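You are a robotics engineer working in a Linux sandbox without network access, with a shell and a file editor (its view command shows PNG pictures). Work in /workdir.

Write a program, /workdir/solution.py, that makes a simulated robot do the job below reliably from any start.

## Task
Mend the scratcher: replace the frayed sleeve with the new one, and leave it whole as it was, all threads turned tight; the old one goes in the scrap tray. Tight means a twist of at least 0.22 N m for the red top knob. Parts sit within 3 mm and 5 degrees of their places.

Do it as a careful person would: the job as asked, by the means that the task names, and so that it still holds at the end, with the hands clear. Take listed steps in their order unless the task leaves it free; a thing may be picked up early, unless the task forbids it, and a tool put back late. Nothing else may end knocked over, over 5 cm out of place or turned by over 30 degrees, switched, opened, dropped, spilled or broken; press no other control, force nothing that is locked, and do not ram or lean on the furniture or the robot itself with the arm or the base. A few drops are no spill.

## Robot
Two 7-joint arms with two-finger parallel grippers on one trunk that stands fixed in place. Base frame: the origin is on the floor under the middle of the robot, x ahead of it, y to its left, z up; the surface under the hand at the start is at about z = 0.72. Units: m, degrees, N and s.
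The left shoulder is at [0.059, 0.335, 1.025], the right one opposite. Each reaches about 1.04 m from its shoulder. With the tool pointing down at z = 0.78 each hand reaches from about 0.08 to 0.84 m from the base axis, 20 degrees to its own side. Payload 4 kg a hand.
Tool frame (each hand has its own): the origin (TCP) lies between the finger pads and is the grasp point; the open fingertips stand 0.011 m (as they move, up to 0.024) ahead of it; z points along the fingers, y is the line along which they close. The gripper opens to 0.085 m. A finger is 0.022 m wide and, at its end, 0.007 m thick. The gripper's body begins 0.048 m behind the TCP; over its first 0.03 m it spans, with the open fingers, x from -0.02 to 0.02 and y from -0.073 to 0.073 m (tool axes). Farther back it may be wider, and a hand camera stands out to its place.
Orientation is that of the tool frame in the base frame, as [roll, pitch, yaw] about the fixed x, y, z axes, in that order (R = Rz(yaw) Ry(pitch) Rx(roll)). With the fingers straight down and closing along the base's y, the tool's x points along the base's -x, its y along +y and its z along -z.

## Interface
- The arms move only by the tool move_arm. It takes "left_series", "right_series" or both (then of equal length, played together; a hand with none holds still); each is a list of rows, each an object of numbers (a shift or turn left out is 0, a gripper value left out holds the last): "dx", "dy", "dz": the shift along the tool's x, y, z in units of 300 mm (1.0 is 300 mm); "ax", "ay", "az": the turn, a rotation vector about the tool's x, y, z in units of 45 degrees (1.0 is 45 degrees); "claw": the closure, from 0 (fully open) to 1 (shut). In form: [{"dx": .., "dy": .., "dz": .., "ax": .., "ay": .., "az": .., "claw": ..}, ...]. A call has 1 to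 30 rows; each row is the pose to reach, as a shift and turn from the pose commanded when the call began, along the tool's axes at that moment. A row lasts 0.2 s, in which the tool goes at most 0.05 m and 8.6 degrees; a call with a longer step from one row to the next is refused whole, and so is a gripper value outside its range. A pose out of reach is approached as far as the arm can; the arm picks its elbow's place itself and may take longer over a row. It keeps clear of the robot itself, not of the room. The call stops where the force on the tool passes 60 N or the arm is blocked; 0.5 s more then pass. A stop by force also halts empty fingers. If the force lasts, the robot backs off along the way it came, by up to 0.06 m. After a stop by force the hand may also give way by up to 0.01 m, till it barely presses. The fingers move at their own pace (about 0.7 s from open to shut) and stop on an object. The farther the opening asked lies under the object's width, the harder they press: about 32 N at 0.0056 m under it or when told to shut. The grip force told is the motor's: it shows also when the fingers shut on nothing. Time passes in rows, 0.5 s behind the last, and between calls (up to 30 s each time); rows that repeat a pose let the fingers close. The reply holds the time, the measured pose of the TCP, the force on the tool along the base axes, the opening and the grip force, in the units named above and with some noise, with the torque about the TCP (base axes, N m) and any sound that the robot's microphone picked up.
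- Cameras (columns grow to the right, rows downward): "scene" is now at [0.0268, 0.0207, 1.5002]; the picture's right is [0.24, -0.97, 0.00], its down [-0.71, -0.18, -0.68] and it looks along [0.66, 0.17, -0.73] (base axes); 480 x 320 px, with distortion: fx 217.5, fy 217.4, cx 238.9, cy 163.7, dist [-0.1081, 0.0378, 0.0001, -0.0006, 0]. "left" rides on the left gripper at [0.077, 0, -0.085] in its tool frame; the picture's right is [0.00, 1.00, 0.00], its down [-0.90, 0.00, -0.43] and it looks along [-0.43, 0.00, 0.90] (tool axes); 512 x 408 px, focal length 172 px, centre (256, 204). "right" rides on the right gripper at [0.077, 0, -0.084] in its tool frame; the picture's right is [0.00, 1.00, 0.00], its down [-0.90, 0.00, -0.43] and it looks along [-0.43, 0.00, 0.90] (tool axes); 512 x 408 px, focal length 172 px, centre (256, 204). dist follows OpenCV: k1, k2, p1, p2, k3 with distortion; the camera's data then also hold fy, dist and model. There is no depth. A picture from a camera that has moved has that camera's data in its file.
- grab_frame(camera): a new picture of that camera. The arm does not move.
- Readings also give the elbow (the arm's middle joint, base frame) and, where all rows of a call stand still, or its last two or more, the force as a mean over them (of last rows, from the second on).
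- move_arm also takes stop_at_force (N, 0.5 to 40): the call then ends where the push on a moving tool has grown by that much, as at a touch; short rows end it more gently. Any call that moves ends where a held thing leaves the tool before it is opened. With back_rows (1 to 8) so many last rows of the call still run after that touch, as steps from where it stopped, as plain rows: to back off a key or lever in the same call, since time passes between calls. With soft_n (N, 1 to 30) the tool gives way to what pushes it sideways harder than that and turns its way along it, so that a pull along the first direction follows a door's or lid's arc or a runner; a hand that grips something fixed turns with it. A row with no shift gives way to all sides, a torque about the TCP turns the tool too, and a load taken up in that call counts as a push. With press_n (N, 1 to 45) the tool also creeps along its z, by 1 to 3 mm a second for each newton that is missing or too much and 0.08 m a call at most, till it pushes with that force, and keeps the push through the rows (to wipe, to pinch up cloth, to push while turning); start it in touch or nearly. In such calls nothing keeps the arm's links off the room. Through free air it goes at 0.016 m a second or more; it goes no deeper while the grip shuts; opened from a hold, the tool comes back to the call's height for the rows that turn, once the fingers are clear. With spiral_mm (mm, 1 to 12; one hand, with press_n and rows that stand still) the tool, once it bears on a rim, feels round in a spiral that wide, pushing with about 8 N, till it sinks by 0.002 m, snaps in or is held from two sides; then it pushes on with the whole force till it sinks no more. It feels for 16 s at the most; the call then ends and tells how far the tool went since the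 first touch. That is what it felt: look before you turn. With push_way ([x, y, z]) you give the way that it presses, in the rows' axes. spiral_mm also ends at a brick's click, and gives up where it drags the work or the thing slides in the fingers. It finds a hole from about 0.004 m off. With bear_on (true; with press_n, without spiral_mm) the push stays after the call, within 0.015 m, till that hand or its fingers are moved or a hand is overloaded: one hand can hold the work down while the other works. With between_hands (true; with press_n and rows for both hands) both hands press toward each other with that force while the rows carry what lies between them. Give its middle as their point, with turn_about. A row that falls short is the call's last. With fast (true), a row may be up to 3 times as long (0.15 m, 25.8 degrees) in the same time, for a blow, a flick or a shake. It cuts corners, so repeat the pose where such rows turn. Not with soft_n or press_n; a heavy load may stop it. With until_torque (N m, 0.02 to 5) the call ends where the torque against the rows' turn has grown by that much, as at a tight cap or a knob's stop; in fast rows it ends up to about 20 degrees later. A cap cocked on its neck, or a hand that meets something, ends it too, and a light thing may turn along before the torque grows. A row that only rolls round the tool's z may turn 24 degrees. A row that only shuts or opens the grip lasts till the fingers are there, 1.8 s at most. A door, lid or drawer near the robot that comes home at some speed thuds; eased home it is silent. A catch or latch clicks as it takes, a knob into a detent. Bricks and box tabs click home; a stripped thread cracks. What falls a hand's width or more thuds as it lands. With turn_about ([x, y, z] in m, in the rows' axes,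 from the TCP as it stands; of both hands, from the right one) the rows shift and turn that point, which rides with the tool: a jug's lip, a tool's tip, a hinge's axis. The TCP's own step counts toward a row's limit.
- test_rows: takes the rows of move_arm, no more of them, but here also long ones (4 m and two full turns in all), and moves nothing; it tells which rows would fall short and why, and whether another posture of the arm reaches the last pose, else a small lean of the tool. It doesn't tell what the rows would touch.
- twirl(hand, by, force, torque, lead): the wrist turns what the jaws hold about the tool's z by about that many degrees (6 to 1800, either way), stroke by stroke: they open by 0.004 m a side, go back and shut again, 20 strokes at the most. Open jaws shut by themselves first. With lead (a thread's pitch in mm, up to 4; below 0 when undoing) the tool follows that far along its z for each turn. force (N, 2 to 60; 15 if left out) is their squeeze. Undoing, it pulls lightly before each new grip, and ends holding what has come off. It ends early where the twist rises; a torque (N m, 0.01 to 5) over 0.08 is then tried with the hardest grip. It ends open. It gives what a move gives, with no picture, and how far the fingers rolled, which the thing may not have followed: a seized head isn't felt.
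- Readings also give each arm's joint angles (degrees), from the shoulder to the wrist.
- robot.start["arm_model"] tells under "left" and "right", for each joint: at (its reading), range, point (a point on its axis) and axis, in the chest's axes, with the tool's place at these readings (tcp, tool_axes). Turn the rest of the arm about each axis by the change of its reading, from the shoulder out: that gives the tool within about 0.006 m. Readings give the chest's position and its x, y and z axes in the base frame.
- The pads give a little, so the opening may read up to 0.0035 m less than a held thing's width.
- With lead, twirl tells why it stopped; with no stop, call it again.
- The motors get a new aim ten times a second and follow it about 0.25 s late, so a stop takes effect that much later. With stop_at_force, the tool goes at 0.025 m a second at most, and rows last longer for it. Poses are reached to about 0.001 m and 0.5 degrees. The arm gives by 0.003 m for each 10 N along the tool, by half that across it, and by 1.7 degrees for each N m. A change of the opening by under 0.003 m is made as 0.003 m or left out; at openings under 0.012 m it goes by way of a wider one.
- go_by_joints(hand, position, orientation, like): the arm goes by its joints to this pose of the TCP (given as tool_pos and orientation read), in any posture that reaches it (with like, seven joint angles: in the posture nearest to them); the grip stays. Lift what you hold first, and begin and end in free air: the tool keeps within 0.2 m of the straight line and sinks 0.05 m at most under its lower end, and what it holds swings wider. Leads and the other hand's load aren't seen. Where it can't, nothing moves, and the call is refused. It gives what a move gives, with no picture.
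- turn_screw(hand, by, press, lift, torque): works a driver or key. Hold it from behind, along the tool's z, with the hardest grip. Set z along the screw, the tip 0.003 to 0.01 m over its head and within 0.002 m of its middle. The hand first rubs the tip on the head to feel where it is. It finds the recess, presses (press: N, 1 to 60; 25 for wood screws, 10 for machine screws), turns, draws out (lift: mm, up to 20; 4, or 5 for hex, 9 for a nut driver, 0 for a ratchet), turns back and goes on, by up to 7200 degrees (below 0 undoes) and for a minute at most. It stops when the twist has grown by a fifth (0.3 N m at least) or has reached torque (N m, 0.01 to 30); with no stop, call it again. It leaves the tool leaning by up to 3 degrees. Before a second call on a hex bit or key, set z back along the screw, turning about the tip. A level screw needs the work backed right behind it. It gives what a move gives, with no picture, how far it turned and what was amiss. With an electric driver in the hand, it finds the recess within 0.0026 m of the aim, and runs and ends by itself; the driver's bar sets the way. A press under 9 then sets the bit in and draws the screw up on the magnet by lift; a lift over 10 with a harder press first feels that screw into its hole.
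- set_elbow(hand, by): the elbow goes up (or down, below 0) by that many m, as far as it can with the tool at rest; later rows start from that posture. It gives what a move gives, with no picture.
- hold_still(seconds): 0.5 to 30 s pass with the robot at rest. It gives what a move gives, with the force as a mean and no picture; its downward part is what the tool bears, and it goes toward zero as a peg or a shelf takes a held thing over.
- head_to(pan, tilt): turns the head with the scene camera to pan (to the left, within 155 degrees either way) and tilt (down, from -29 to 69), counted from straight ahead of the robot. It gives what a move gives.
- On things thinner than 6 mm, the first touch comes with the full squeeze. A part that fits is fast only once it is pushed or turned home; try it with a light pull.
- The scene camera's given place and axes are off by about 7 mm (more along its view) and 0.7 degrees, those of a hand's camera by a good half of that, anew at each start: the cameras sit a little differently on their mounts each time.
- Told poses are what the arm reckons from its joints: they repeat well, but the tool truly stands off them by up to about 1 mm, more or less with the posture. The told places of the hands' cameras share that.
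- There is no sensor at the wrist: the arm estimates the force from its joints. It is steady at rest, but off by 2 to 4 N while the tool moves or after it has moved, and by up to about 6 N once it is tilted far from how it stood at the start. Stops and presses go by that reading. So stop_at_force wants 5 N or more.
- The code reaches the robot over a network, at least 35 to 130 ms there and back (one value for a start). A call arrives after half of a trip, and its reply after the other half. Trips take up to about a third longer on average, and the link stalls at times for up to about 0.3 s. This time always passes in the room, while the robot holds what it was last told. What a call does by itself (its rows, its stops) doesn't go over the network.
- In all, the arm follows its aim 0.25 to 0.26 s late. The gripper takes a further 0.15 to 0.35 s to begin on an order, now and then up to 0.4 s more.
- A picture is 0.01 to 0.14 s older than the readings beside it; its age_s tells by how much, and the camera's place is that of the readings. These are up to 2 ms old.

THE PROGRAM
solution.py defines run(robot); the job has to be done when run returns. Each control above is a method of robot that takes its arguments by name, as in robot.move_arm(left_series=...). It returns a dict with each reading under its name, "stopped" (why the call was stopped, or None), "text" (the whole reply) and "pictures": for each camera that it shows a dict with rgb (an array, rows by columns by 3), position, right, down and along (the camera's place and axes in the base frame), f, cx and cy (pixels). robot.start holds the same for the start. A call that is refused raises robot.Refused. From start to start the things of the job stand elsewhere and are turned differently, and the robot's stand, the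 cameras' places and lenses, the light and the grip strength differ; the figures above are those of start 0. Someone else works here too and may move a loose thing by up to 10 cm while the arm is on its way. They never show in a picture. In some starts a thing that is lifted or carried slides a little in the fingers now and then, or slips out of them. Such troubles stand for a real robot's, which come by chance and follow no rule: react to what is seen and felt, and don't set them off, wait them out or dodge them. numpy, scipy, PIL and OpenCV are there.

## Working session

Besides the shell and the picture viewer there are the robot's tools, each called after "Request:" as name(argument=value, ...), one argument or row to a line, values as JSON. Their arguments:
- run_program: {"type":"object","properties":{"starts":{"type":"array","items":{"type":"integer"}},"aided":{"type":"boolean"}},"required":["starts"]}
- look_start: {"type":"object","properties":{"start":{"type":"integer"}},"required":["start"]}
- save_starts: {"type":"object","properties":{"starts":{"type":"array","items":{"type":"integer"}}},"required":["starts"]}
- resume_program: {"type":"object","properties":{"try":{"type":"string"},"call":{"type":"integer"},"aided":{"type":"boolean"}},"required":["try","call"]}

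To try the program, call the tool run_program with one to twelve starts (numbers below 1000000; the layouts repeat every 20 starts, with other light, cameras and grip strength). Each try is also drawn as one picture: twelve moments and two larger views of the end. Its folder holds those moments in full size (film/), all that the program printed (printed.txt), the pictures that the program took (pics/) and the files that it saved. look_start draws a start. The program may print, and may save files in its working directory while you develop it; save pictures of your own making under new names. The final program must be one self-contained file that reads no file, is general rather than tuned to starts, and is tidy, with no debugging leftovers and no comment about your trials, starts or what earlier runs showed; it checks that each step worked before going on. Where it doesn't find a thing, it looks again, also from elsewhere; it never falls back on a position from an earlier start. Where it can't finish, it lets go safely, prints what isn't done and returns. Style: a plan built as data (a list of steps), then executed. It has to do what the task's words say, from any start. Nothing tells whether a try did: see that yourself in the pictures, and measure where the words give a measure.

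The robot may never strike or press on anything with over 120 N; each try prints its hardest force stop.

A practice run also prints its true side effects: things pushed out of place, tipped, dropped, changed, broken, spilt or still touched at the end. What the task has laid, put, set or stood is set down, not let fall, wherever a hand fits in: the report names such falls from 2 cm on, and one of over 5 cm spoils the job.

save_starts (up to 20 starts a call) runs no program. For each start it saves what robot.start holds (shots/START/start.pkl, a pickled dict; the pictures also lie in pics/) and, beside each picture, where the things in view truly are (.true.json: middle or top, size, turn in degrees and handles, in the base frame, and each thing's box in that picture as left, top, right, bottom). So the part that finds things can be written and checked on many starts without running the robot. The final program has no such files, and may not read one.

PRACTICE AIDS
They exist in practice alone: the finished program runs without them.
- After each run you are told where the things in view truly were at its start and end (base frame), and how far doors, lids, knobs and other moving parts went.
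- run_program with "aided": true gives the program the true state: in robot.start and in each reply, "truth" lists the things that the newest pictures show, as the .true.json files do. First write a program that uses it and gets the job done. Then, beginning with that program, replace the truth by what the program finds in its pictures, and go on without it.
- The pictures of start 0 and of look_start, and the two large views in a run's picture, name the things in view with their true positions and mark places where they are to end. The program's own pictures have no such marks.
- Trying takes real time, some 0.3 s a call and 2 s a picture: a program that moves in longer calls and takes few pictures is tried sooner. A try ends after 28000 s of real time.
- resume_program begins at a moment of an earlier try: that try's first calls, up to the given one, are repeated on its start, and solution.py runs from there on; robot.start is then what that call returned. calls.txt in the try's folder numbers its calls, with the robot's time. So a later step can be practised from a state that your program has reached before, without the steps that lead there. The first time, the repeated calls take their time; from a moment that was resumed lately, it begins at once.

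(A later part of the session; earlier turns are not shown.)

```bash
cd /workdir; sed -n 1,360p dev/src/e_job.py
```

```text
# ---------------------------------------------------------------- the job

class Job:
    """The steps of the plan, and the looking and handling that they are made of."""

    def __init__(self, robot):
        self.link = Link(robot)
        self.arms = {side: Arm(self.link, side) for side in ('left', 'right')}
        self.scene = Scene(list(self.arms.values()))
        self.parts = self.scene.parts
        self.head_error = np.zeros(3)

    def use(self, arm):
        """Send the other arm to rest."""
        for other in self.arms.values():
            if other is not arm:
                other.rest()
        return arm

    def nearest_arm(self, point):
        return self.use(min(self.arms.values(), key=lambda arm: arm.distance(point) + 0.08 * arm.resting))

    # -- looking

    def overview(self):
        """A picture from the head camera, corrected for its mounting error."""
        view = self.link.look('scene')
        view.eye -= self.head_error
        return view

    def align_head(self):
        """Correct the head camera by the scratcher, whose place a hand camera has just measured."""
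        plate = find_plate(self.overview(), self.scene.post, 0.06)
        if plate:
            self.head_error += plate[0] - self.scene.post

    def post_has_moved(self):
        """Check the scratcher's place with the head camera."""
        plate = find_plate(self.overview(), self.scene.post, 0.13)
        if plate and apart(plate[0], self.scene.post) > 0.02:
            self.scene.move_post(*plate)
            return True
        return False

    def see_plate(self, arm, part):
        """Look at the scratcher with the empty hand, turned as it will be when it brings the part."""
        scene = self.scene
        for back in (0.11, 0.11, 0.16, 0.07):
            seat = scene.seat(part)
            position, rotation = grasp(part, seat, scene.heading_for(arm, part, seat), scene.tilt_for(arm, part))
            arm.travel(at_height(position - rotation.apply(UP) * back, HIGH - 0.02), rotation)
            view = arm.look()
            plate = find_plate(view, scene.post, 0.12)
            if not plate:
                self.post_has_moved()
                continue
            scene.move_post(*plate)
            if apart(plate[0], seat) < 0.01:
                return view
        raise Trouble('the scratcher is not to be seen')

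    def see_post(self, arm, part):
        """Measure the post: roughly by its plate, then closely by its stud."""
        for height in (0.025, 0.04, 0.015):
            self.see_plate(arm, part)
            arm.move((at_height(self.scene.post, STUD_TOP + height), arm.aim[1]))
            stud = find_stud(arm.look(), self.scene.post)
            if stud:
                self.scene.move_post(stud.centre)
                self.align_head()
                return
        raise Trouble('the stud is not to be seen')

    def sight(self, view, part, near, within):
        """A part, lying as it is thought to, that is no farther than this from a place."""
        if part.is_ball:
            found = find_ball(view, part, near, within, self.possible(part))
            if found and part.place != 'post' and abs(found.centre[2] - near[2]) < 0.02:
                ray = found.centre - view.eye
                found.centre = view.eye + ray * (near[2] - view.eye[2]) / ray[2]
            return found
        return find_standing(view, part, near, within, self.possible(part))

    def track(self, arm, part, required=True):
        """Measure a part anew with the hand camera; tells how far it is from where it was thought."""
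        view, before, scene = arm.look(), part.centre, self.scene
        found = self.sight(view, part, before, 0.012)
        if not found or found.score < 0.3:
            plate = part.place == 'post' and find_plate(view, scene.post, 0.12)
            near, within = (at_height(plate[0], before[2]), 0.012) if plate else (before, 0.12)
            found = best_of([found, self.sight(view, part, near, within)]) if plate or part.place != 'post' else found
        if found:
            part.centre, part.axis = found.centre, found.axis * np.sign(found.axis @ part.axis)
            if part.place == 'post':
                scene.move_post(found.centre)
        elif required:
            part.place = 'unknown'
            raise Trouble(f'the {part.name} is not where it was')
        return norm(part.centre - before)

    @staticmethod
    def track_load(arm):
        """Measure how the part sits in the fingers; tells whether that could be seen."""
        part, view = arm.load, arm.look()
        centre, axis = arm.load_pose()
        if part.is_ball:
            found = find_ball(view, part, centre, 0.02)
        else:
            found = best_of(find_held(view, part, centre - UP * sunk, axis, arm.pose()[1]) for sunk in (0, 0.025))
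            if found and norm(found.axis - axis) > (0.06 if part.is_thin else 0.02):
                axis = found.axis
        if found:
            ray = unit(centre - view.eye)
            farther = (found.centre - centre) @ ray  # too unsure to tell of a small slide
            arm.note_load(part, found.centre - ray * farther * (abs(farther) < 0.003), axis)
        return bool(found)

    def possible(self, part, refuted=()):
        """A test of whether the part can be at a place: over the table, and where nothing else is."""
        scene = self.scene
        taken = [other.centre for other in scene.loose(part)] + list(refuted)
        if part.place != 'post':
            taken.append(scene.post)

        def allowed(points):
            good = (scene.on_map(scene.inland, points) > 0) & (scene.on_map(scene.clutter, points) > 0)
            for point in taken:
                good = good & (apart(points, point) > 0.028)
            return good
        return allowed if part.place != 'post' else anywhere

    def view_from_above(self, arm, part, point, ahead=0.03, aside=0.0, lowest=HIGH):
        """A picture straight down, with `point` so far ahead and aside, from as low as is safe."""
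        heading = arm.heading(point, min(arm.easy_swing(point), 60))
        rotation = attitude(heading, 25)
        position = point - level(heading) * ahead - level(heading + 90) * aside - rotation.apply(CAMERA)
        position = arm.reachable(at_height(position, HIGH), rotation)[0]
        z = next((z for z in np.arange(lowest, TRANSIT, 0.03) if arm.reaches(at_height(position, z), rotation)
                  and self.scene.room([(at_height(position, z), rotation)], part) > 0.03), TRANSIT)
        arm.travel(at_height(position, z), rotation, slack=0.1)
        return arm.look()

    def spot(self, view, part, near, within, refuted=()):
        """The best sighting of a part, standing or lying, on the table or on the plate."""
        scene, allowed = self.scene, self.possible(part, refuted)
        if part.is_ball:
            return find_ball(view, part, at_height(near, TABLE + 0.03), within,
                             lambda centre: allowed(centre) and abs(centre[2] - scene.ground(centre) - 0.02) < 0.03)
        found = []
        for ground in (TABLE, PLATE_TOP) if scene.plate_gap(near) < within else (TABLE,):
            def there(points, on_plate=ground > TABLE):
                return allowed(points) & ((scene.plate_gap(points) == 0) == on_plate)
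            found.append(find_standing(view, part, at_height(near, ground + part.below), within, there))
            if not part.is_thin:
                found.append(find_lying(view, part, at_height(near, ground + part.radius), within, there))
        return best_of(found)

    def inspect(self, part, near):
        """Look closely from above at how a part lies; tells whether it is there."""
        arm = self.nearest_arm(near)
        if part.is_ball:
            views = [self.view_from_above(arm, part, near, *offset, TABLE + 0.1)
                     for offset in ((0.11, 0), (0.02, 0.11), (0.02, -0.11), (-0.045, 0))]
            found = knob_pose(views, part, near)
            if found and found.centre[2] - self.scene.ground(found.centre) < 0.019 and found.axis[2] > 0:
                found.axis = UP
            if found:
                found.centre[2] = self.scene.ground(found.centre) + min(part.depth(found.axis), 0.0235)
        else:
            view = self.view_from_above(arm, part, near, lowest=TABLE + 0.14)
            found = self.spot(view, part, near, 0.05)
            if found and part.is_thin:
                found = fit_leaning(view, part, found.centre)
        if found:
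            part.place, part.centre, part.axis = 'table', found.centre, found.axis * np.sign(
                1 if part.is_ball else found.axis[2] + 1e-9)
        return bool(found)

    def find_on_post(self, arm, part):
        """See whether a part is on the post, at its seat or caught on top."""
        view, seat = self.see_plate(arm, part), self.scene.seat(part)
        part.place = 'post'
        if part.is_ball:
            found = [find_ball(view, part, seat, 0.01)]
        else:
            found = [find_standing(view, part, at_height(seat, z), 0.007) for z in (part.seat, POST_TOP + part.below)]
        found = best_of(found)
        if found:
            part.centre, part.axis = found.centre, UP
        else:
            part.place = 'unknown'
        return bool(found)

    def search(self, part):
        """Look for a part: about where it was last, then over the whole table, at last from low down."""
        scene, last = self.scene, part.centre
        if last is not None and apart(last, scene.post) < 0.025 and self.find_on_post(self.nearest_arm(last), part):
            return
        rounds = [((0.68, 0.42), (-0.35, 0.0, 0.35), HIGH),
                  ((0.78, 0.58, 0.38), (-0.5, -0.25, 0.0, 0.25, 0.5), TABLE + 0.18),
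                  ((0.85, 0.7, 0.5, 0.33), (-0.55, -0.37, -0.12, 0.12, 0.37, 0.55), TABLE + 0.14)]
        for xs, ys, lowest in rounds:
            stations, refuted = [np.array([x, y, TABLE]) for y in ys for x in xs], []
            if last is not None:
                stations = sorted([last] + stations, key=lambda station: apart(station, last))
            for station in stations:
                view = self.view_from_above(self.nearest_arm(station), part, station, 0.08, lowest=lowest)
                for _ in range(2):
                    found = self.spot(view, part, station, 0.33, refuted)
                    if not found:
                        break
                    if self.inspect(part, found.centre):
                        return
                    refuted.append(found.centre)
            if last is not None and self.find_on_post(self.nearest_arm(scene.post), part):
                return
        raise Lost(f'the {part.name} is nowhere to be seen')

    # -- handling

    def reach_round(self, arm, part):
        """Bring the open fingers round a standing part, looking at it again at each stage."""
        scene = self.scene
        arm.open()
        for _ in range(5):
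            heading, tilt = scene.heading_for(arm, part, part.centre), scene.tilt_for(arm, part)
            for stage, slack in enumerate((0.02, 0.012, 0.012, 0.008)):
                end = grasp(part, part.centre, heading, tilt)
                pose = (*way_in(*end), end)[stage]
                if stage == 0:
                    arm.travel(*pose)
                elif norm(pose[0] - arm.aim[0]) > 0.025:
                    arm.creep(pose)
                else:
                    continue
                moved = self.track(arm, part, required=pose is not end)
                if moved > slack:
                    break
            else:
                if moved > (0.0008 if part.is_ball else 0.002):
                    arm.creep(grasp(part, part.centre, heading, tilt))
                return
        raise Trouble(f'the {part.name} does not stay in its place')

    @staticmethod
    def close_on(arm, part):
        """Close the fingers, which centres the part between them, and check that it is there."""
        width = arm.grip(2 * part.radius - 0.009)
        if abs(width - 2 * part.radius) > 0.005:
            raise Trouble(f'the fingers missed the {part.name}')
        arm.note_load(part, part.centre, part.axis)
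        arm.load_centre[1] = arm.load_axis[1] = 0.0
        arm.load_axis = unit(arm.load_axis)

    def lift_off_post(self, arm):
        """Draw the held part up till it is clear of the stud, if it is round the post."""
        for _ in range(3):
            centre, axis = arm.load_pose()
            rise = STUD_TOP + 0.012 + arm.load.depth(axis) - centre[2]
            if rise < 0.004 or apart(centre, self.scene.post) > 0.03:
                return
            arm.creep(arm.shifted(UP * rise))
            if not self.track_load(arm):
                arm.try_move(arm.shifted(UP * 0.02), pace=0.01)

    def carry(self, arm, centre, rotation, berth=0.0):
        """Bring the held part over a place, keeping as low as the things on the way allow."""
        self.lift_off_post(arm)
        start = arm.aim
        end = at_height(arm.placing(centre, rotation)[0], start[0][2]), rotation
        line = [start] + arm.between(start, end, 0.025)
        heights = self.scene.carrying_heights(arm, line, berth)
        poses = [start]
        for step in range(len(line) - 1):
            z = max(heights[step:step + 2])
            if abs(z - poses[-1][0][2]) > 0.01:
                poses.append((at_height(line[step][0], z), line[step][1]))
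            poses.append((at_height(line[step + 1][0], z), line[step + 1][1]))
        arm.move(*poses[1:], pace=0.028)

    def hover(self, arm, centre):
        """Bring the held part over a place, turned as it is best set down."""
        tilt = settling(arm.load, arm.load_axis)[1]
        heading, _ = self.scene.approach(arm, arm.load, centre, tilt)
        self.carry(arm, centre, attitude(facing(arm.aim[1]) if heading is None else heading, tilt))

    def let_go(self, arm, place):
        part, arm.load = arm.load, None
        part.place, (part.centre, part.axis) = place, arm.load_pose()
        arm.open()
        arm.move(arm.reachable(*way_in(*arm.aim)[-1]), pace=0.02)

    def set_down(self, arm, centre):
        """Lower the held part till it rests at a place, let go, and see how it stays."""
        part, ground = arm.load, self.scene.ground(centre)
        self.hover(arm, centre)
        self.track_load(arm)
        self.hover(arm, centre)
        resting, excess = ground + part.depth(arm.load_pose()[1]), []
        for _ in range(3):
            touched = arm.lower(arm.load_pose()[0][2] - resting + 0.025)
            excess.append(arm.load_pose()[0][2] - resting)
            if not touched or excess[-1] < 0.005:
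                break
            self.track_load(arm)
        if excess[-1] > 0.02:
            self.scene.block(centre)
            raise Trouble(f'something is in the way under the {part.name}')
        self.let_go(arm, 'table')
        if part.stands and abs(excess[0]) < 0.005:
            part.centre, part.axis = at_height(part.centre, ground + part.below), UP
            self.track(arm, part)
        elif not self.inspect(part, part.centre):
            part.place = 'unknown'

    def right_up(self, part, taker):
        """Take a fallen or awkwardly placed part from above, and set it down better."""
        ways = [(*way, arm) for arm in self.arms.values() for way in self.scene.ways_to_right(arm, part)]
        if not ways:
            raise Trouble(f'no hand gets at the {part.name}')
        _, offset, rotation, part.axis, arm = min(ways, key=lambda way: way[0])
        self.use(arm).open()
        arm.travel(at_height(part.centre + offset, HIGH - 0.02), rotation)
        arm.creep((part.centre + offset + UP * 0.05, rotation))
        if (part.stands or part.is_ball) and self.track(arm, part) > 0.01:
            return
        arm.grip(part.opening)
        part.place = 'unknown'
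        if arm.try_move((part.centre + offset, rotation), pace=0.01, stop_at_force=GUARD):
            arm.missed.append((part.centre + offset, rotation))
            arm.creep((part.centre + offset + UP * 0.05, rotation))
            raise Trouble(f'something keeps the hand from the {part.name}')
        self.close_on(arm, part)
        self.set_down(arm, self.scene.free_spot(arm, part.centre, taker))

    def make_ready(self, part, goal=None, sides=('left', 'right')):
        """See to it that a part stands where an arm can take it, on to `goal`; returns that arm."""
        scene, arms = self.scene, [self.arms[side] for side in sides]
        for _ in range(8):
            if part.place == 'unknown':
                self.search(part)
            stands = part.stands and (part.place == 'post' or scene.plate_gap(part.centre) > 0)
            arm = stands and scene.best_arm(part, [part.centre] + [goal] * (goal is not None), arms)
            if arm:
                return self.use(arm)
            if part.place == 'post':
                break
            self.right_up(part, min(arms, key=lambda each: each.distance(scene.post if goal is None else goal)))
        raise Trouble(f'the {part.name} cannot be got hold of')

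    def bring_over_post(self, arm, part):
        """Take a part and hold it upright just above the stud."""
        scene = self.scene
        self.see_post(arm, part)
        self.reach_round(arm, part)
        self.close_on(arm, part)
        seat = scene.seat(part)
        rotation = attitude(scene.heading_for(arm, part, seat), scene.tilt_for(arm, part))
        self.carry(arm, seat, rotation, berth=0.09)
        if not self.track_load(arm) or lean_of(rotation.apply(arm.load_axis)) > 12:
```

```bash
cd /workdir; sed -n 360,700p dev/src/e_job.py
```

```text
        if not self.track_load(arm) or lean_of(rotation.apply(arm.load_axis)) > 12:
            raise Trouble(f'the {part.name} has shifted in the fingers')
        arm.move(arm.placing(at_height(seat, STUD_TOP + 0.008 + part.below), arm.upright(rotation)))
        if self.post_has_moved():
            raise Trouble('the scratcher has been moved')

    # -- the knob's thread

    @staticmethod
    def pinch(arm, knob, width):
        """Centre the fingers on the knob if they are open, and close them."""
        pose = grasp(knob, knob.centre, facing(arm.aim[1]), round(lean_of(arm.aim[1].apply(-UP)) / SLANT) * SLANT)
        if arm.read('grip_width') > 0.055 and norm(pose[0] - arm.aim[0]) > 0.0008:
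            arm.move(pose)
        if abs(arm.grip(width) - 0.047) > 0.003:
            raise Trouble('the fingers missed the knob')

    @staticmethod
    def rewind(arm, knob, sense, angle):
        """Turn the open hand back, unless it has room to turn this way (+1: anticlockwise) by this angle."""
        if arm.room_to_turn(knob.centre, sense) < angle:
            arm.revolve(knob.centre, -sense * min(arm.room_to_turn(knob.centre, -sense), angle + 2))

    def turn_up(self, arm, knob, most):
        """One anticlockwise stroke, following the knob up its thread; tells the angle and holds on."""
        self.rewind(arm, knob, 1, most)
        self.pinch(arm, knob, HARD_PINCH)
        angle = min(most, arm.room_to_turn(knob.centre, 1))
        rise = np.clip(MOUTH - knob.centre[2], 0, angle / 360 * PITCH)
        if angle < 20 or arm.revolve(knob.centre, angle, rise):
            raise Trouble('the hand cannot turn the knob')
        knob.centre = knob.centre + UP * rise
        return angle

    def pull_off(self, arm, knob):
        """Pull lightly at the knob; tells whether it came off its thread."""
        self.close_on(arm, knob)
        seated = arm.aim
        if arm.try_move(arm.shifted(UP * 0.016), pace=0.003, stop_at_force=7):
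            arm.load, knob.place = None, 'post'
            arm.move(seated)
        return knob.place == 'hand'

    def turn_down(self, arm, knob, width, most, **options):
        """One clockwise stroke, following the knob down its thread."""
        self.pinch(arm, knob, width)
        angle = min(most, arm.room_to_turn(knob.centre, -1))
        drop = np.clip(knob.centre[2] - knob.seat, 0, angle / 360 * PITCH)
        if angle < 20 or arm.revolve(knob.centre, -angle, -drop, **options):
            raise Trouble('the hand cannot turn the knob')
        knob.centre = knob.centre - UP * drop
        arm.grip(LOOSE_PINCH)

    def tighten(self, arm, knob):
        """Turn on in small steps with the hardest grip; tells whether the knob bore enough twist.

        The arm's own friction is read with open fingers, before and after, and taken off.
        """
        def step():
            arm.revolve(knob.centre, -2.5)
            return arm.read('ft_torque')[2]

        self.rewind(arm, knob, -1, 80)
        steps = int(np.clip(arm.room_to_turn(knob.centre, -1) / 2.5 - 10, 8, 20))
        idle = np.mean([step() for _ in range(5)])
        self.pinch(arm, knob, HARD_PINCH)
        torques = [step() for _ in range(5)]
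        while np.mean(torques[-5:]) - idle < 1.75 * TIGHT and len(torques) < steps:
            torques.append(step())
        arm.grip(LOOSE_PINCH)
        idle = max(idle, np.mean([step() for _ in range(5)]))
        return np.convolve(torques, np.ones(5) / 5, 'valid').max() - idle > 1.5 * TIGHT

    @staticmethod
    def unwind(arm, centre):
        """Turn the open hand back to its easy heading."""
        if lean_of(arm.aim[1].apply(-UP)) < 5:
            arm.revolve(centre, arm.sign * (arm.swing(*arm.aim) - arm.easy_swing(centre)))

    def seat_knob(self, arm, knob):
        """Set the knob on the stud, and give it a first turn before letting go."""
        self.bring_over_post(arm, knob)
        arm.revolve(arm.load_pose()[0], arm.room_to_turn(arm.load_pose()[0], 1) / 2)
        arm.move(arm.placing(at_height(self.scene.post, arm.load_pose()[0][2]), arm.aim[1]))
        arm.lower(0.03, 5.0)
        for _ in range(3):
            self.track_load(arm)
            if abs(arm.load_pose()[0][2] - MOUTH) < 0.0022:
                break
            arm.feel_down(6, 4)
        else:
            raise Trouble('the knob does not find the stud')
        knob.place, knob.centre, arm.load = 'post', at_height(arm.load_pose()[0], MOUTH), None
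        self.turn_down(arm, knob, HARD_PINCH, 360, press_n=4, push_way=arm.aim[1].inv().apply(-UP).tolist())

    # -- the steps of the plan

    def survey(self):
        """Find the scratcher and the tray with the head camera, and map the table."""
        self.stand_clear()
        for pan, tilt in ((0, 52), (20, 48), (-20, 48), (0, 40), (0, 64)):
            self.link.call('head_to', pan=pan, tilt=tilt)
            view = self.overview()
            plate = find_plate(view, np.array([0.55, 0.0]), 0.45)
            tray = find_tray(view, np.array([0.55, 0.2]), 0.6)
            if plate and tray:
                self.scene.move_post(*plate)
                self.scene.tray, self.scene.tray_heading = tray
                self.scene.draw_map(view)
                return
        raise Trouble('the scratcher or the scrap tray is not to be seen')

    def calibrate(self, side):
        """Work out a hand camera's mounting error from several views of the knob."""
        arm, knob, scene = self.use(self.arms[side]), self.parts['knob'], self.scene
        views = [(0, 60, 0, 0.17), (0, 65, 0, 0.075), (-25, 35, -75, 0.07), (-25, 35, 75, 0.07), (-25, 45, 0, 0.07)]
        if scene.tilt_for(arm, knob) == 0:
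            views += [(85, 0, 0, 0.048), (-85, 0, 0, 0.048)]
        sightings = []
        for change, tilt, roll, back in views:
            swing = arm.easy_swing(knob.centre) * (tilt > 0) + change
            rotation = attitude(arm.heading(knob.centre, swing), tilt, roll)
            position = at_height(knob.centre, knob.seat) - rotation.apply(UP * back) + UP * 0.025 * (tilt > 0)
            if not arm.reaches(position, rotation):
                continue
            arm.move((position, rotation))
            view = self.link.look(side)
            found = find_ball(view, knob, knob.centre, 0.13)
            if not found:
                raise Trouble('the knob is not to be seen')
            if apart(found.centre, knob.centre) > 0.02 and sightings:
                scene.move_post(found.centre)
                raise Trouble('the scratcher has been moved')
            scene.move_post(found.centre)
            sightings.append((view, found.centre))
        if len(sightings) < 4:
            raise Trouble(f'the {side} camera got too few views of the knob')
        mount, centre, miss = fit_mount(sightings, knob.seat)
        if miss > 0.002:
            raise Trouble(f'the views of the {side} camera disagree')
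        arm.mount = mount
        scene.move_post(centre)
        arm.rest()
        self.align_head()

    def locate(self, name):
        self.search(self.parts[name])

    def unscrew(self, name):
        """Unscrew the knob and stand it on the table.

        A loose knob that is let go catches in the thread's mouth until it is turned in a little. So
        near the end a light pull comes before each new grip, and a raised knob is first turned in.
        """
        knob = self.parts[name]
        arm = self.make_ready(knob)
        if knob.place != 'post':
            return
        self.reach_round(arm, knob)
        arm.grip(LOOSE_PINCH)
        if knob.centre[2] > knob.seat + 0.004:
            self.rewind(arm, knob, -1, 110)
            self.turn_down(arm, knob, LIGHT_PINCH, 110)
        left = (MOUTH - knob.centre[2]) / PITCH * 360
        while left > -720:
            left -= self.turn_up(arm, knob, max(left + 120, 180))
            if left < 360 and self.pull_off(arm, knob):
                self.set_down(arm, self.scene.free_spot(arm, self.scene.post))
                return
            arm.grip(LOOSE_PINCH)
        raise Trouble('the knob does not come off')

    def put_aside(self, name):
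        """Draw a part off the post and stand it on the table."""
        part = self.parts[name]
        arm = self.make_ready(part)
        if part.place == 'post':
            self.reach_round(arm, part)
            self.close_on(arm, part)
            self.set_down(arm, self.scene.free_spot(arm, self.scene.post))
            self.make_ready(part)

    def scrap(self, name):
        """Draw a part off the post and set it down in the tray."""
        part, scene = self.parts[name], self.scene

        def see_tray():
            tray = find_tray(self.overview(), scene.tray, 0.15)
            if tray:
                scene.tray, scene.tray_heading = tray

        def in_tray():
            see_tray()
            return box_gap(part.centre, scene.tray, scene.tray_heading, np.subtract(TRAY_HALF, 0.018)) == 0

        if part.place == 'unknown':
            self.search(part)
        if not in_tray():
            arm = self.make_ready(part, scene.tray + UP * part.below,
                                  [min(self.arms.values(), key=lambda each: each.distance(scene.tray)).side])
            self.reach_round(arm, part)
            self.close_on(arm, part)
            self.hover(arm, scene.tray + UP * part.below)
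            see_tray()
            self.set_down(arm, scene.tray + UP * part.below)
            if part.place == 'unknown' or not in_tray():
                raise Trouble(f'the {part.name} is not in the tray')
        part.place = 'tray'

    def slide_on(self, name):
        """Put a sleeve or the collar over the post, and lower it on to its seat."""
        part = self.parts[name]
        arm = self.make_ready(part, self.scene.seat(part))
        if part.place == 'post' and part.centre[2] < part.seat + 0.003:
            return
        self.bring_over_post(arm, part)
        for force in (7, 7, 9, 9, 12):
            touched = arm.lower(max(arm.load_pose()[0][2] - part.seat, 0) + 0.008, force)
            if touched and arm.load_pose()[0][2] > POST_TOP + part.below - 0.006:
                arm.feel_down(8, 5)
            if not touched or arm.load_pose()[0][2] < part.seat + 0.004:
                break
        self.track_load(arm)
        if abs(arm.load_pose()[0][2] - part.seat) > 0.009:
            raise Trouble(f'the {part.name} does not go down to its seat')
        self.let_go(arm, 'post')
        if not self.find_on_post(arm, part) or part.centre[2] > part.seat + 0.003:
            raise Trouble(f'the {part.name} is not on its seat')

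    def screw_on(self, name):
        """Set the knob on the stud, run it down, and turn it tight."""
        knob = self.parts[name]
        if knob.place == 'table' and not self.inspect(knob, knob.centre):
            knob.place = 'unknown'
        arm = self.make_ready(knob, self.scene.seat(knob))
        if knob.place == 'post':
            self.reach_round(arm, knob)
            arm.grip(LOOSE_PINCH)
        else:
            self.seat_knob(arm, knob)
        while knob.centre[2] > knob.seat + 0.1 * PITCH:
            angle = (knob.centre[2] - knob.seat) / PITCH * 360
            self.rewind(arm, knob, -1, angle)
            self.turn_down(arm, knob, LIGHT_PINCH, angle)
        for _ in range(8):
            tight = self.tighten(arm, knob)
            if tight:
                break
            self.rewind(arm, knob, -1, 150)
            self.turn_down(arm, knob, LIGHT_PINCH, 150)
        self.unwind(arm, knob.centre)
        arm.open()
        arm.move(way_in(*arm.aim)[-1])
        self.track(arm, knob)
        if knob.centre[2] > knob.seat + 0.003:
            self.unscrew(name)
            raise Trouble('the knob did not run down its thread')
        if not tight:
            raise Trouble('the knob is not tight yet')

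    def stand_clear(self):
        for arm in self.arms.values():
            arm.rest()

    def recover(self, in_place):
        """Put down what is held, take the hands out of the things and see where the scratcher is.

        A held part is taken to a free place, or else lowered where it is.
        """
        for arm in self.arms.values():
            if arm.load and in_place:
                arm.lower(arm.aim[0][2] - TABLE)
                self.let_go(arm, 'unknown')
            elif arm.load:
                self.set_down(arm, self.scene.free_spot(arm, arm.load_pose()[0]))
            if not arm.resting:
                arm.open()
                if arm.aim[0][2] < HIGH - 0.025:
                    arm.creep(arm.reachable(at_height(arm.aim[0], HIGH - 0.02), arm.aim[1]))
        if self.scene.post is not None:
            self.post_has_moved()


PLAN = [
    ('find the scratcher and the tray', Job.survey, ()),
    ('calibrate the left camera', Job.calibrate, ('left',)),
    ('calibrate the right camera', Job.calibrate, ('right',)),
    ('map the table with the corrected head camera', Job.survey, ()),
    ('find the new sleeve', Job.locate, ('new',)),
    ('unscrew the knob', Job.unscrew, ('knob',)),
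    ('take off the blue sleeve', Job.put_aside, ('blue',)),
    ('take off the collar', Job.put_aside, ('collar',)),
    ('put the frayed sleeve in the scrap tray', Job.scrap, ('frayed',)),
    ('put on the new sleeve', Job.slide_on, ('new',)),
    ('put the collar back', Job.slide_on, ('collar',)),
    ('put the blue sleeve back', Job.slide_on, ('blue',)),
    ('screw the knob on tight', Job.screw_on, ('knob',)),
    ('take the hands away', Job.stand_clear, ()),
]
TRIES = 10
SETBACKS = Trouble, ValueError, IndexError  # the last two come of a picture in which a fit finds nothing


def attempt(job, action, arguments):
    """Do one step, trying again after trouble; tells whether it got done."""
    for _ in range(TRIES):
        try:
            action(job, *arguments)
            return True
        except Lost as loss:
            print(f'  {loss}')
            return False
        except SETBACKS as setback:
            print(f'  {setback}')
        for count in range(5):
            try:
                job.recover(in_place=count > 2)
                break
            except SETBACKS as setback:
                print(f'  {setback}')
    return False


def run(robot):
    job = Job(robot)
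    for number, (title, action, arguments) in enumerate(PLAN):
        print(title)
        if not attempt(job, action, arguments):
            attempt(job, Job.stand_clear, ())
            print('Not done: ' + '; '.join(step[0] for step in PLAN[number:]) + '.')
            return
    print('The scratcher is mended.')
```

```bash
cd /workdir; cat dev/lg.sh; ls runs | tail -15; ls runs/038_start132 | head -20; cat runs/038_start132/printed.txt | head -60; cat dev/hooks.py
```

```text
awk -F'[][ ]' -v a=$2 -v b=$3 '$2>=a && $2<=b' runs/$1/log.txt | sed 's/mv _call2//; s/J \[.*ez \([0-9.]*\)/ez\1/; s/the force on the tool changed by as much as was asked; the[a-z ]*/FORCE /; s/stopped in row/STOP/' | cut -c1-${4:-230}
037_start129
037_start130
037_start131
038_start132
038_start133
038_start134
038_start135
038_start136
038_start137
038_start138
038_start139
038_start140
038_start141
038_start142
038_start143
calls.txt
film
film.png
log.txt
p0004.pkl
p0006.pkl
p0008.pkl
p0010.pkl
p0012.pkl
p0014.pkl
p0016.pkl
p0019.pkl
p0022.pkl
p0024.pkl
p0026.pkl
p0028.pkl
p0030.pkl
p0032.pkl
p0034.pkl
p0037.pkl
[315] The scratcher is mended.


# ================= development hooks =================
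import traceback as _tb, pickle as _pk, sys as _sys, builtins as _bi, time as _time
_S = {'n': 0, 'truth': {}, 'link': None, 'calls': 0, 'rel': None}
_NAMES = {'red knob': 'red top knob'}
_log = open('log.txt', 'w', buffering=1)
def _say(*a):
    t = _S['link'].readings.get('time', 0) if _S['link'] else 0
    _bi.print(f"[{_S['calls']} {t:.0f}s]", *a, file=_log)
def print(*a):
    _say('##', *a)
    if a and str(a[0]).startswith(('  ', 'Not', 'The')): _bi.print(f"[{_S['calls']}]", *a)
def _true(part):
    t = _S['truth'].get(_NAMES.get(part.name, part.name))
    if t is None or 'centre' not in t: return None
    c = np.array(t['centre'])
    return c - UP * 0.0045 * np.cos(np.radians(t['tilt'])) if part.is_ball else c
def _mm(v): return '(' + ' '.join(f'{x*1e3:.1f}' for x in v) + ')'
_call = Link.call
def _call2(self, control, **kw):
    _S['link'] = self; _S['calls'] += 1
    r = _call(self, control, **kw)
    if r.get('truth'): _S['truth'] = {t['name']: t for t in r['truth']}
    if control == 'grab_frame':
        job = _S.get('job'); cam = kw['camera']
        _pk.dump(dict(pictures=r['pictures'], truth=r.get('truth', []), who=[f.name for f in _tb.extract_stack()[-12:]],
                      mount=job.arms[cam].mount if job and cam != 'scene' else np.zeros(7),
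                      readings={k: v for k, v in self.readings.items() if k.startswith(('left_', 'right_'))},
                      post=job.scene.post if job else None, parts={k: (p.place, p.centre, p.axis) for k, p in job.parts.items()} if job else None), open(f"p{_S['calls']:04d}.pkl", 'wb'))
    elif control == 'move_arm' and 'quiet' in _S:
        _S['quiet'].append(r[('left' if 'left_series' in kw else 'right') + '_ft_torque'][2])
    elif control == 'move_arm':
        h = 'left' if 'left_series' in kw else 'right'; job = _S.get('job'); arm = job.arms[h]; ex = ''
        if arm.load and _true(arm.load) is not None:
            t = _S['truth'][_NAMES.get(arm.load.name, arm.load.name)]
            ex = f" load err {_mm(arm.load_pose()[0] - _true(arm.load))} tilt {t['tilt']} est {lean_of(arm.load_pose()[1]):.1f}"
        heard = [l for l in r['text'].split('\n') if 'heard' in l or 'since the first' in l]
        _say(' mv', next(n for n in (_sys._getframe(i).f_code.co_name for i in range(2, 12)) if n not in ('try_move', 'move', 'creep', 'play', 'call', '_call2', '<genexpr>')), h[0], len(kw[h + '_series']), r[h + '_tool_pos'], 'F', r[h + '_contact_force'], 'Tz', r[h + '_ft_torque'][2], 'w', r[h + '_grip_width'], r[h + '_grasp_force'],
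             'J', [round(x) for x in r[h + '_joint angles']], 'ez', round(r[h + '_elbow'][2], 2), (r['stopped'] or '')[:90], *heard, ex)
    return r
Link.call = _call2
_init = Job.__init__
def _init2(self, robot):
    _S['job'] = self; _init(self, robot)
Job.__init__ = _init2
def _wrap_part(name):
    f = globals()[name]
    def g(view, part, *a, **k):
        r = f(view, part, *a, **k); t = _true(part); T = _S['truth'].get(_NAMES.get(part.name, part.name), {})
        if _sys._getframe(1).f_code.co_name != '<listcomp>' and _sys._getframe(1).f_code.co_name != 'knob_pose' or name != 'find_ball':
            _say(' see', name, part.name, 'NONE' if not r else f"{_mm(r.centre - t) if t is not None else np.round(r.centre, 4)} {r.score:.2f} lean {lean_of(r.axis):.0f}/{T.get('tilt')} h {heading_of(r.axis):.0f}")
        return r
    globals()[name] = g
for _n in ('find_standing', 'find_ball', 'find_lying', 'knob_pose'): _wrap_part(_n)
_fp = find_plate
def find_plate(view, *a):
    r = _fp(view, *a); t = _S['truth'].get('scratcher base')
    _say(' see plate', 'head' if 'dist' in view.picture else 'hand', 'NONE' if not r else f"{_mm((r[0] - t['centre'])[:2]) if t else np.round(r[0], 4)} " + ' '.join(f'{x:.2f}' for x in r[2:]))
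    return r
_cal = fit_mount
def fit_mount(*a):
    r = _cal(*a); t = _true(_S['job'].parts['knob'])
    _say(' see calib', len(a[0]), _mm(r[0][:3]), np.round(np.degrees(r[0][3:6]), 2), round(r[0][6], 3), _mm(r[1] - t) if t is not None else r[1], _mm([r[2]]))
    return r
_tl = Job.track_load
def _tl2(arm):
    b = arm.load_pose(); ok = _tl(arm); c, ax = arm.load_pose(); t = _true(arm.load)
    _say(' see load', arm.load.name, ok, 'change', _mm(c - b[0]), 'err', _mm(c - t) if t is not None else np.round(c, 4), f'lean {lean_of(ax):.1f}', 'true', _S['truth'].get(_NAMES.get(arm.load.name, arm.load.name), {}).get('tilt'))
    return ok
Job.track_load = staticmethod(_tl2)
_fst = find_stud
def find_stud(view, near):
    r = _fst(view, near); t = _S['truth'].get('scratcher base')
    _say(' see stud', 'NONE' if not r else f"{_mm((r.centre - t['centre'])[:2]) if t else np.round(r.centre, 4)} {r.score:.2f}")
    return r
_tg = Job.tighten
def _tg2(self, arm, knob):
    _S['quiet'] = []; r = _tg(self, arm, knob); q = _S.pop('quiet')
    _say(' twist', r, ' '.join(f'{x:.2f}' for x in q)); return r
Job.tighten = _tg2
_fs = Scene.free_spot
def _fs2(self, arm, *a):
    t0 = _time.process_time(); r = _fs(self, arm, *a); _say(' spot', arm.load.name, arm.side, np.round(r, 2), f'{_time.process_time() - t0:.1f}s'); return r
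Scene.free_spot = _fs2
_wr = Scene.ways_to_right
def _wr2(self, arm, part):
    t0 = _time.process_time(); w = list(_wr(self, arm, part))
    if w:
        c, off, rot, ax = min(w, key=lambda x: x[0])
        _say(' ways', part.name, arm.side, len(w), f'cost {c:.2f}', _mm(off), f'tilt {lean_of(rot.apply(-UP)):.0f} swing {arm.swing(part.centre + off, rot):.0f} room {self.room([(part.centre + off, rot)], part, narrowed(part.opening)):.3f} lean {lean_of(ax):.0f} at', np.round(part.centre, 3), f'{_time.process_time() - t0:.1f}s')
    else: _say(' ways', part.name, arm.side, 0)
    return w
Scene.ways_to_right = _wr2
```

```bash
cd /workdir; cat dev/src/d_scene.py
```

```text
# ---------------------------------------------------------------- the scene

def box_gap(points, centre, heading, half):
    """Horizontal distance from points to a rectangle."""
    offsets = (points - centre) @ np.array([level(heading), level(heading + 90)]).T
    return norm(np.maximum(abs(offsets) - half, 0))


def apart(points, point):
    """Horizontal distance."""
    return norm((points - point)[..., :2])


def grasp(part, centre, heading, tilt):
    """The tool's pose on a part that stands upright at `centre`."""
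    rotation = attitude(heading, tilt)
    if part.is_ball:
        return centre - rotation.apply(UP * (0.012 if tilt else 0.008)), rotation
    if part.is_thin:  # the fingertips' lower corners come down almost to its underside
        sine, cosine = np.sin(np.radians(tilt)), np.cos(np.radians(tilt))
        return centre + UP * (0.019 * cosine + 0.011 * abs(sine) - 0.0045) - level(heading) * 0.008 * sine, rotation
    return centre + UP * 0.015, rotation


def way_in(position, rotation):
    """The poses from which a grasp is looked at: from high up, from just over the part, and from close by."""
    ahead = rotation.apply(UP) * [1, 1, 0]
    near = position - ahead * 0.075 + UP * (0.042 - 0.03 * norm(ahead))
    top = max(HIGH - 0.02 - near[2], 0)
    return [(near + (UP - 0.35 * ahead) * rise, rotation) for rise in (top, min(top, 0.07), 0)]


def settling(part, axis_in_tool):
    """The tilt at which to set a part down so that it stands, or at least lies nearer to that.

    Returns the number of regrasps that will still be needed, with a fraction for the strain.
    The knob stays put not only on its flat, but also leaning by 60, 120 or 150 degrees.
    """
    tilts = np.arange(-25, 64 if part.is_ball else 71, 1.0)
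    axes = attitude(0, tilts).apply(axis_in_tool)
    leans = np.degrees(np.arccos(np.clip(axes[:, 2], -1, 1)))
    if part.is_ball:
        rests = [(0, 0, 22), (1, 60, 7), (2, 120, 7), (2.5, 150, 7), (3, 180, 10)]
    else:
        rests = [(0, 0, 20), (1, 90, 5)]
    costs = np.min([np.where(abs(leans - lean) < slack, steps, 9) + abs(leans - lean) / 100
                    for steps, lean, slack in rests], axis=0)
    return costs.min(), tilts[costs.argmin()]


class Scene:
    """Where the things are, and where there is room."""

    def __init__(self, arms):
        self.arms = arms
        self.parts = make_parts()
        self.post = self.plate_heading = self.tray = self.tray_heading = None
        self.map = self.free = self.inland = self.clutter = None

    def move_post(self, post, heading=None):
        self.post = at_height(post, PLATE_TOP)
        self.plate_heading = self.plate_heading if heading is None else heading
        for part in self.parts.values():
            if part.place == 'post':
                part.centre = at_height(post, part.seat if part.centre is None else part.centre[2])

    def seat(self, part):
        return at_height(self.post, part.seat)

    def loose(self, but):
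        return [part for part in self.parts.values() if part is not but and part.place in ('table', 'tray')]

    def plate_gap(self, points):
        return box_gap(points, self.post, self.plate_heading, PLATE_HALF)

    def tray_gap(self, points):
        return box_gap(points, self.tray, self.tray_heading, TRAY_HALF)

    def ground(self, point):
        """The height of what lies under a point."""
        return PLATE_TOP if self.plate_gap(point) == 0 else TRAY_FLOOR if self.tray_gap(point) == 0 else TABLE

    def draw_map(self, view):
        """Map the distance to anything but bare table, to the table's edge and to tall clutter."""
        grid = self.map = Grid(np.array([0.55, 0.0, TABLE]), 0.85, 0.01)

        def distances(mask):
            return cv2.distanceTransform(mask.astype(np.uint8), cv2.DIST_L2, 5) * grid.cell

        def opened(mask):
            return cv2.morphologyEx(cv2.medianBlur(mask.astype(np.uint8), 3), cv2.MORPH_OPEN, np.ones((3, 3)))

        redness, warmth, light = np.moveaxis(grid.read(view, view.tone) - view.wood, -1, 0)
        labels = cv2.connectedComponents(opened((abs(redness) < 0.2) & (abs(warmth) < 0.24) & (light > -0.7)),
                                         connectivity=4)[1]
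        table = labels == np.bincount(labels[(apart(grid.points, self.post) < 0.25) & (labels > 0)]).argmax()
        hull = cv2.convexHull(cv2.findNonZero(table.astype(np.uint8)))
        self.free = distances(table)
        self.inland = distances(cv2.fillConvexPoly(np.zeros(table.shape, np.uint8), hull, 1))
        pale = (warmth < -0.35) & (light > -0.1) & (redness > -0.5)
        self.clutter = distances(1 - opened(pale & (self.inland > 0.02) & (self.plate_gap(grid.points) > 0.03)))

    def block(self, point):
        """Note that something is in the way at a place."""
        self.free = np.minimum(self.free, np.maximum(apart(self.map.points, point) - 0.04, 0))

    def on_map(self, values, points):
        cells = np.round((points - self.map.points[0, 0])[..., :2] / self.map.cell).astype(int)
        return values[tuple(np.moveaxis(np.clip(cells, 0, len(values) - 1), -1, 0))]

    def room(self, poses, part, spheres=HAND, berth=0.0):
        """The least gap between the hand in these poses and all things but `part`.

        The post and what is on it count as wider by `berth`, or not at all if that is None.
        """
        points = np.concatenate([position + rotation.apply(spheres[:, :3]) for position, rotation in poses])
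        things = [(self.plate_gap(points), PLATE_TOP),
                  (self.on_map(self.clutter, points) + 0.2 * (points[:, 2] - TABLE), CLUTTER_TOP)]
        if part.centre is None or part.place == 'hand' or self.tray_gap(part.centre) > 0:
            things.append((self.tray_gap(points), TRAY_RIM))
        for other in self.loose(part):
            top = other.centre[2] + max(other.above if other.stands else 0, other.depth(other.axis))
            if other.stands or other.is_ball or other.is_thin:
                things.append((apart(points, other.centre) - other.radius - 0.003, top))
            else:
                half = other.above + 0.003, other.radius + 0.003
                things.append((box_gap(points, other.centre, heading_of(other.axis), half), top))
        if berth is not None:
            stack = [other.centre[2] + other.above for other in self.parts.values() if other.place == 'post']
            things += [(apart(points, self.post) - POST_RADIUS - berth, STUD_TOP),
                       (apart(points, self.post) - 0.031, max(stack, default=PLATE_TOP))]
        gaps = [np.hypot(np.maximum(gap, 0), np.maximum(points[:, 2] - top, 0)) for gap, top in things]
        return np.min(np.array(gaps) - np.tile(spheres[:, 3], len(poses)))

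    def tilt_for(self, arm, part):
        """The knob is held from straight above if the arm gets there, else from aslant."""
        if not part.is_ball:
            return SIDE_TILT
        return 0.0 if arm.reaches(at_height(self.post, HIGH - 0.015), attitude(0, 0)) else SLANT

    def approach(self, arm, part, centre, tilt=None):
        """The heading from which the hand best gets at a place, and the room that it has there."""
        tilt = self.tilt_for(arm, part) if tilt is None else tilt
        berth = None if apart(centre, self.post) < 0.02 else 0.0
        choices = []
        for change in (0, 15, -15, 30, -30, 45, -45, 60, -60, 75, -75, -90, -105):
            swing = arm.easy_swing(centre) + change
            pose = grasp(part, centre, arm.heading(centre, swing), tilt)
            poses = [pose, *way_in(*pose), (at_height(pose[0], HIGH - 0.02), pose[1])]
            if arm.swings(swing, max(tilt, 10)) and all(arm.reaches(*each) for each in poses):
                room = self.room(poses, part, berth=berth)
                choices.append((min(room, 0.015) - abs(change) * 5e-5, arm.heading(centre, swing), room))
                if room > 0.015:
                    break
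        return max(choices)[1:] if choices else (None, -1.0)

    def heading_for(self, arm, part, centre, tilt=None):
        heading, _ = self.approach(arm, part, centre, tilt)
        if heading is None:
            raise Trouble(f'the {arm.side} arm cannot get the {part.name} at {np.round(centre, 2)}')
        return heading

    def best_arm(self, part, places, arms):
        """Of these arms the one that gets at all the places best, or None."""
        merits = []
        for arm in arms:
            room = min(self.approach(arm, part, place)[1] for place in places)
            if room > (0.002 if part.place == 'table' else -0.5):
                far = max(arm.distance(place) for place in places)
                merits.append((20 * min(room, 0.01) - far + 0.03 * (not arm.resting), arm))
        return max(merits, key=lambda merit: merit[0])[1] if merits else None

    def holds(self, part, heading, tilt):
        """Where a hand so turned can take a part, best first: the TCP, and the axis of the end held."""
        if part.is_thin:
            flat = at_height(part.centre, self.ground(part.centre) + part.below)
            downhill = unit(at_height(part.axis, 0))
            return [(grasp(part, flat + downhill * shift, heading, tilt)[0], part.axis) for shift in (0, 0.005, 0.01)]
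        if part.is_ball or part.stands:
            return [(grasp(part, part.centre, heading, tilt)[0], part.axis)]
        return [(part.centre + axis * along - attitude(heading, tilt).apply(UP * short), axis)
                for along, short in ((0.012, 0.006), (0.012, 0.014), (0.028, 0.014))
                for axis in (part.axis, -part.axis) if tilt < 40 or axis @ level(heading) < 0]

    def ways_to_right(self, arm, part):
        """Grasps on a fallen or awkwardly placed part, as (cost, offset from its centre, rotation, axis)."""
        fingers = narrowed(part.opening)
        for heading in heading_of(part.axis) + np.arange(0, 360, 15 if part.is_ball or part.stands else 180):
            for tilt in (-25, -15, -5, 5, 20, 35, 50, 62):
                rotation = attitude(heading, tilt)
                for rank, (position, axis) in enumerate(self.holds(part, heading, tilt)):
                    poses = [(position + UP * rise, rotation) for rise in (0, 0.025, 0.05, 0.1, 0.16, 0.21)]
                    swing = arm.swing(*poses[0])
                    if not arm.swings(swing, tilt) or not all(arm.reaches(*pose) for pose in poses):
                        continue
                    room = min(self.room(poses[:2], part, fingers), self.room(poses[2:], part))
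                    if room > -0.015:
                        cramped = 150 * max(0.004 - room, 0) - 25 * min(room, 0.015)
                        strain = abs(swing - 30) / 1500 + 0.3 * arm.distance(part.centre) + 0.05 * rank
                        regrasps = settling(part, rotation.inv().apply(axis))[0]
                        yield regrasps + cramped + strain, position - part.centre, rotation, axis

    def corridors(self, part):
        """Where the hands will have to be, low down, for the steps with the other parts."""
        bottom = self.parts['new']
        wanted = [(arm, bottom, self.seat(bottom)) for arm in self.arms]
        wanted.append((self.arms[0], bottom, self.tray + UP * bottom.below))
        wanted += [(min(self.arms, key=lambda arm: arm.distance(other.centre)), other, other.centre)
                   for other in self.loose(part) if other.place == 'table']
        points = [self.post[None]]
        for arm, other, centre in wanted:
            heading, _ = self.approach(arm, other, centre)
            if heading is not None:
                pose = grasp(other, centre, heading, self.tilt_for(arm, other))
                points += [position + rotation.apply(HAND[:, :3]) for position, rotation in (pose, way_in(*pose)[-1])]
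        points = np.concatenate(points)
        return points[points[:, 2] - 0.06 < TABLE + part.below + part.above]

    def free_spot(self, arm, near, taker=None):
        """A clear place for the held part, well in from the table's edges and out of the hands' way."""
        part, taker, tilt = arm.load, taker or arm, settling(arm.load, arm.load_axis)[1]
        spots = self.map.points[::2, ::2].reshape(-1, 3)
        gap = np.min([self.on_map(self.free, spots), self.plate_gap(spots), self.tray_gap(spots)]
                     + [apart(spots, other.centre) - 0.05 for other in self.loose(part)], axis=0)
        spots, gap = spots[gap > 0.06], gap[gap > 0.06]
        cost = apart(spots, near) - 1.5 * np.minimum(gap, 0.09) - np.minimum(self.on_map(self.inland, spots), 0.27)
        for each in (arm, taker):
            far = apart(spots, each.shoulder)
            cost += 0.4 * np.maximum(far - 0.55, 0) + np.maximum(0.33 - far, 0)
        cost += 0.15 * (apart(spots[:, None], self.corridors(part)).min(axis=1) < 0.085)
        best = 0.0, None
        for centre in spots[np.argsort(cost)[:200]] + UP * part.below:
            room = min(self.approach(arm, part, centre, tilt)[1], self.approach(taker, part, centre)[1])
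            if room > best[0]:
                best = room, centre
            if room > 0.014:
                break
        if best[1] is None:
            raise Trouble(f'there is no free place for the {part.name}')
        return best[1]

    def carrying_heights(self, arm, poses, berth):
        """For each pose the lowest height of the TCP at which hand and load clear the things."""
        part = arm.load
        spheres = np.vstack([HAND, [*arm.load_centre, np.hypot(part.radius, part.below)]])
        heights = []
        for position, rotation in poses:
            hang = part.depth(rotation.apply(arm.load_axis)) - rotation.apply(arm.load_centre)[2]
            top = STUD_TOP + 0.012 + hang
            clear = (z for z in np.arange(TRAY_RIM + 0.012 + hang, top, 0.03)
                     if self.room([(at_height(position, z), rotation)], part, spheres, berth) > 0.012)
            heights.append(next(clear, top))
        return heights
```

```bash
cd /workdir; grep -n "see plate\|see stud\|## \|twist" runs/038_start132/log.txt | cut -c1-200; ls runs/038_start132/film; tail -5 runs/038_start132/calls.txt
```

```text
1:[0 0s] ## find the scratcher and the tray
2:[4 10s]  see plate head [ 0.3487 -0.1304  0.742 ] 
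3:[4 10s] ## calibrate the left camera
21:[22 52s]  see plate head [ 0.3486 -0.1305  0.742 ] 
22:[22 52s] ## calibrate the right camera
40:[39 84s]  see plate head [ 0.3539 -0.1281  0.742 ] 
41:[39 84s] ## map the table with the corrected head camera
42:[41 86s]  see plate head [ 0.3551 -0.1295  0.742 ] 
43:[41 86s] ## find the new sleeve
57:[47 94s] ## unscrew the knob
105:[92 214s] ## take off the blue sleeve
123:[108 246s] ## take off the collar
143:[126 281s] ## put the frayed sleeve in the scrap tray
147:[131 296s]  see plate hand [ 0.3603 -0.1295  0.742 ] 
151:[133 301s]  see plate hand [ 0.3608 -0.1283  0.742 ] 
157:[137 308s]  see plate hand [ 0.361  -0.1274  0.742 ] 
170:[150 337s] ## put on the new sleeve
173:[153 345s]  see plate hand [ 0.3589 -0.1334  0.742 ] 
175:[155 347s]  see stud [ 0.3595 -0.1301  0.912 ] 0.70
176:[156 347s]  see plate head [ 0.3588 -0.1303  0.742 ] 
189:[169 372s]  see plate head [ 0.3598 -0.1299  0.742 ] 
196:[176 388s]  see plate hand [ 0.359  -0.1333  0.742 ] 
199:[176 388s] ## put the collar back
201:[178 390s]  see plate hand [ 0.3577 -0.1269  0.742 ] 
203:[180 391s]  see stud [ 0.3593 -0.1302  0.912 ] 0.69
204:[181 391s]  see plate head [ 0.3596 -0.13    0.742 ] 
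217:[194 417s]  see plate head [ 0.3596 -0.1301  0.742 ] 
223:[200 430s]  see plate hand [ 0.3592 -0.1318  0.742 ] 
226:[200 430s] ## put the blue sleeve back
228:[202 431s]  see plate hand [ 0.3586 -0.1285  0.742 ] 
230:[204 432s]  see stud [ 0.3592 -0.1303  0.912 ] 0.63
231:[205 432s]  see plate head [ 0.3596 -0.1303  0.742 ] 
244:[218 457s]  see plate head [ 0.3594 -0.1301  0.742 ] 
250:[224 468s]  see plate hand [ 0.3577 -0.1283  0.742 ] 
253:[224 468s] ## screw the knob on tight
260:[234 488s]  see plate hand [ 0.3584 -0.1308  0.742 ] 
262:[236 489s]  see stud [ 0.3588 -0.1296  0.912 ] 0.79
263:[237 489s]  see plate head [ 0.3594 -0.1302  0.742 ] 
277:[250 511s]  see plate head [ 0.3589 -0.1295  0.742 ] 
316:[309 630s]  twist True 0.16 0.15 0.07 0.12 0.17 0.10 0.23 0.49 0.43 0.28 0.25 0.29 0.36 0.40 0.74 0.75 -0.02 0.25 0.18 0.21 0.10 0.07
321:[313 636s] ## take the hands away
323:[315 646s] ## The scratcher is mended.
00_0s.png
01_36s.png
02_74s.png
03_108s.png
04_156s.png
05_222s.png
06_281s.png
07_347s.png
08_432s.png
09_489s.png
10_569s.png
11_646s.png
311 634.5 s move_arm
312 635.6 s move_arm
313 635.7 s grab_frame
314 639.6 s move_arm
315 646.0 s go_by_joints
```

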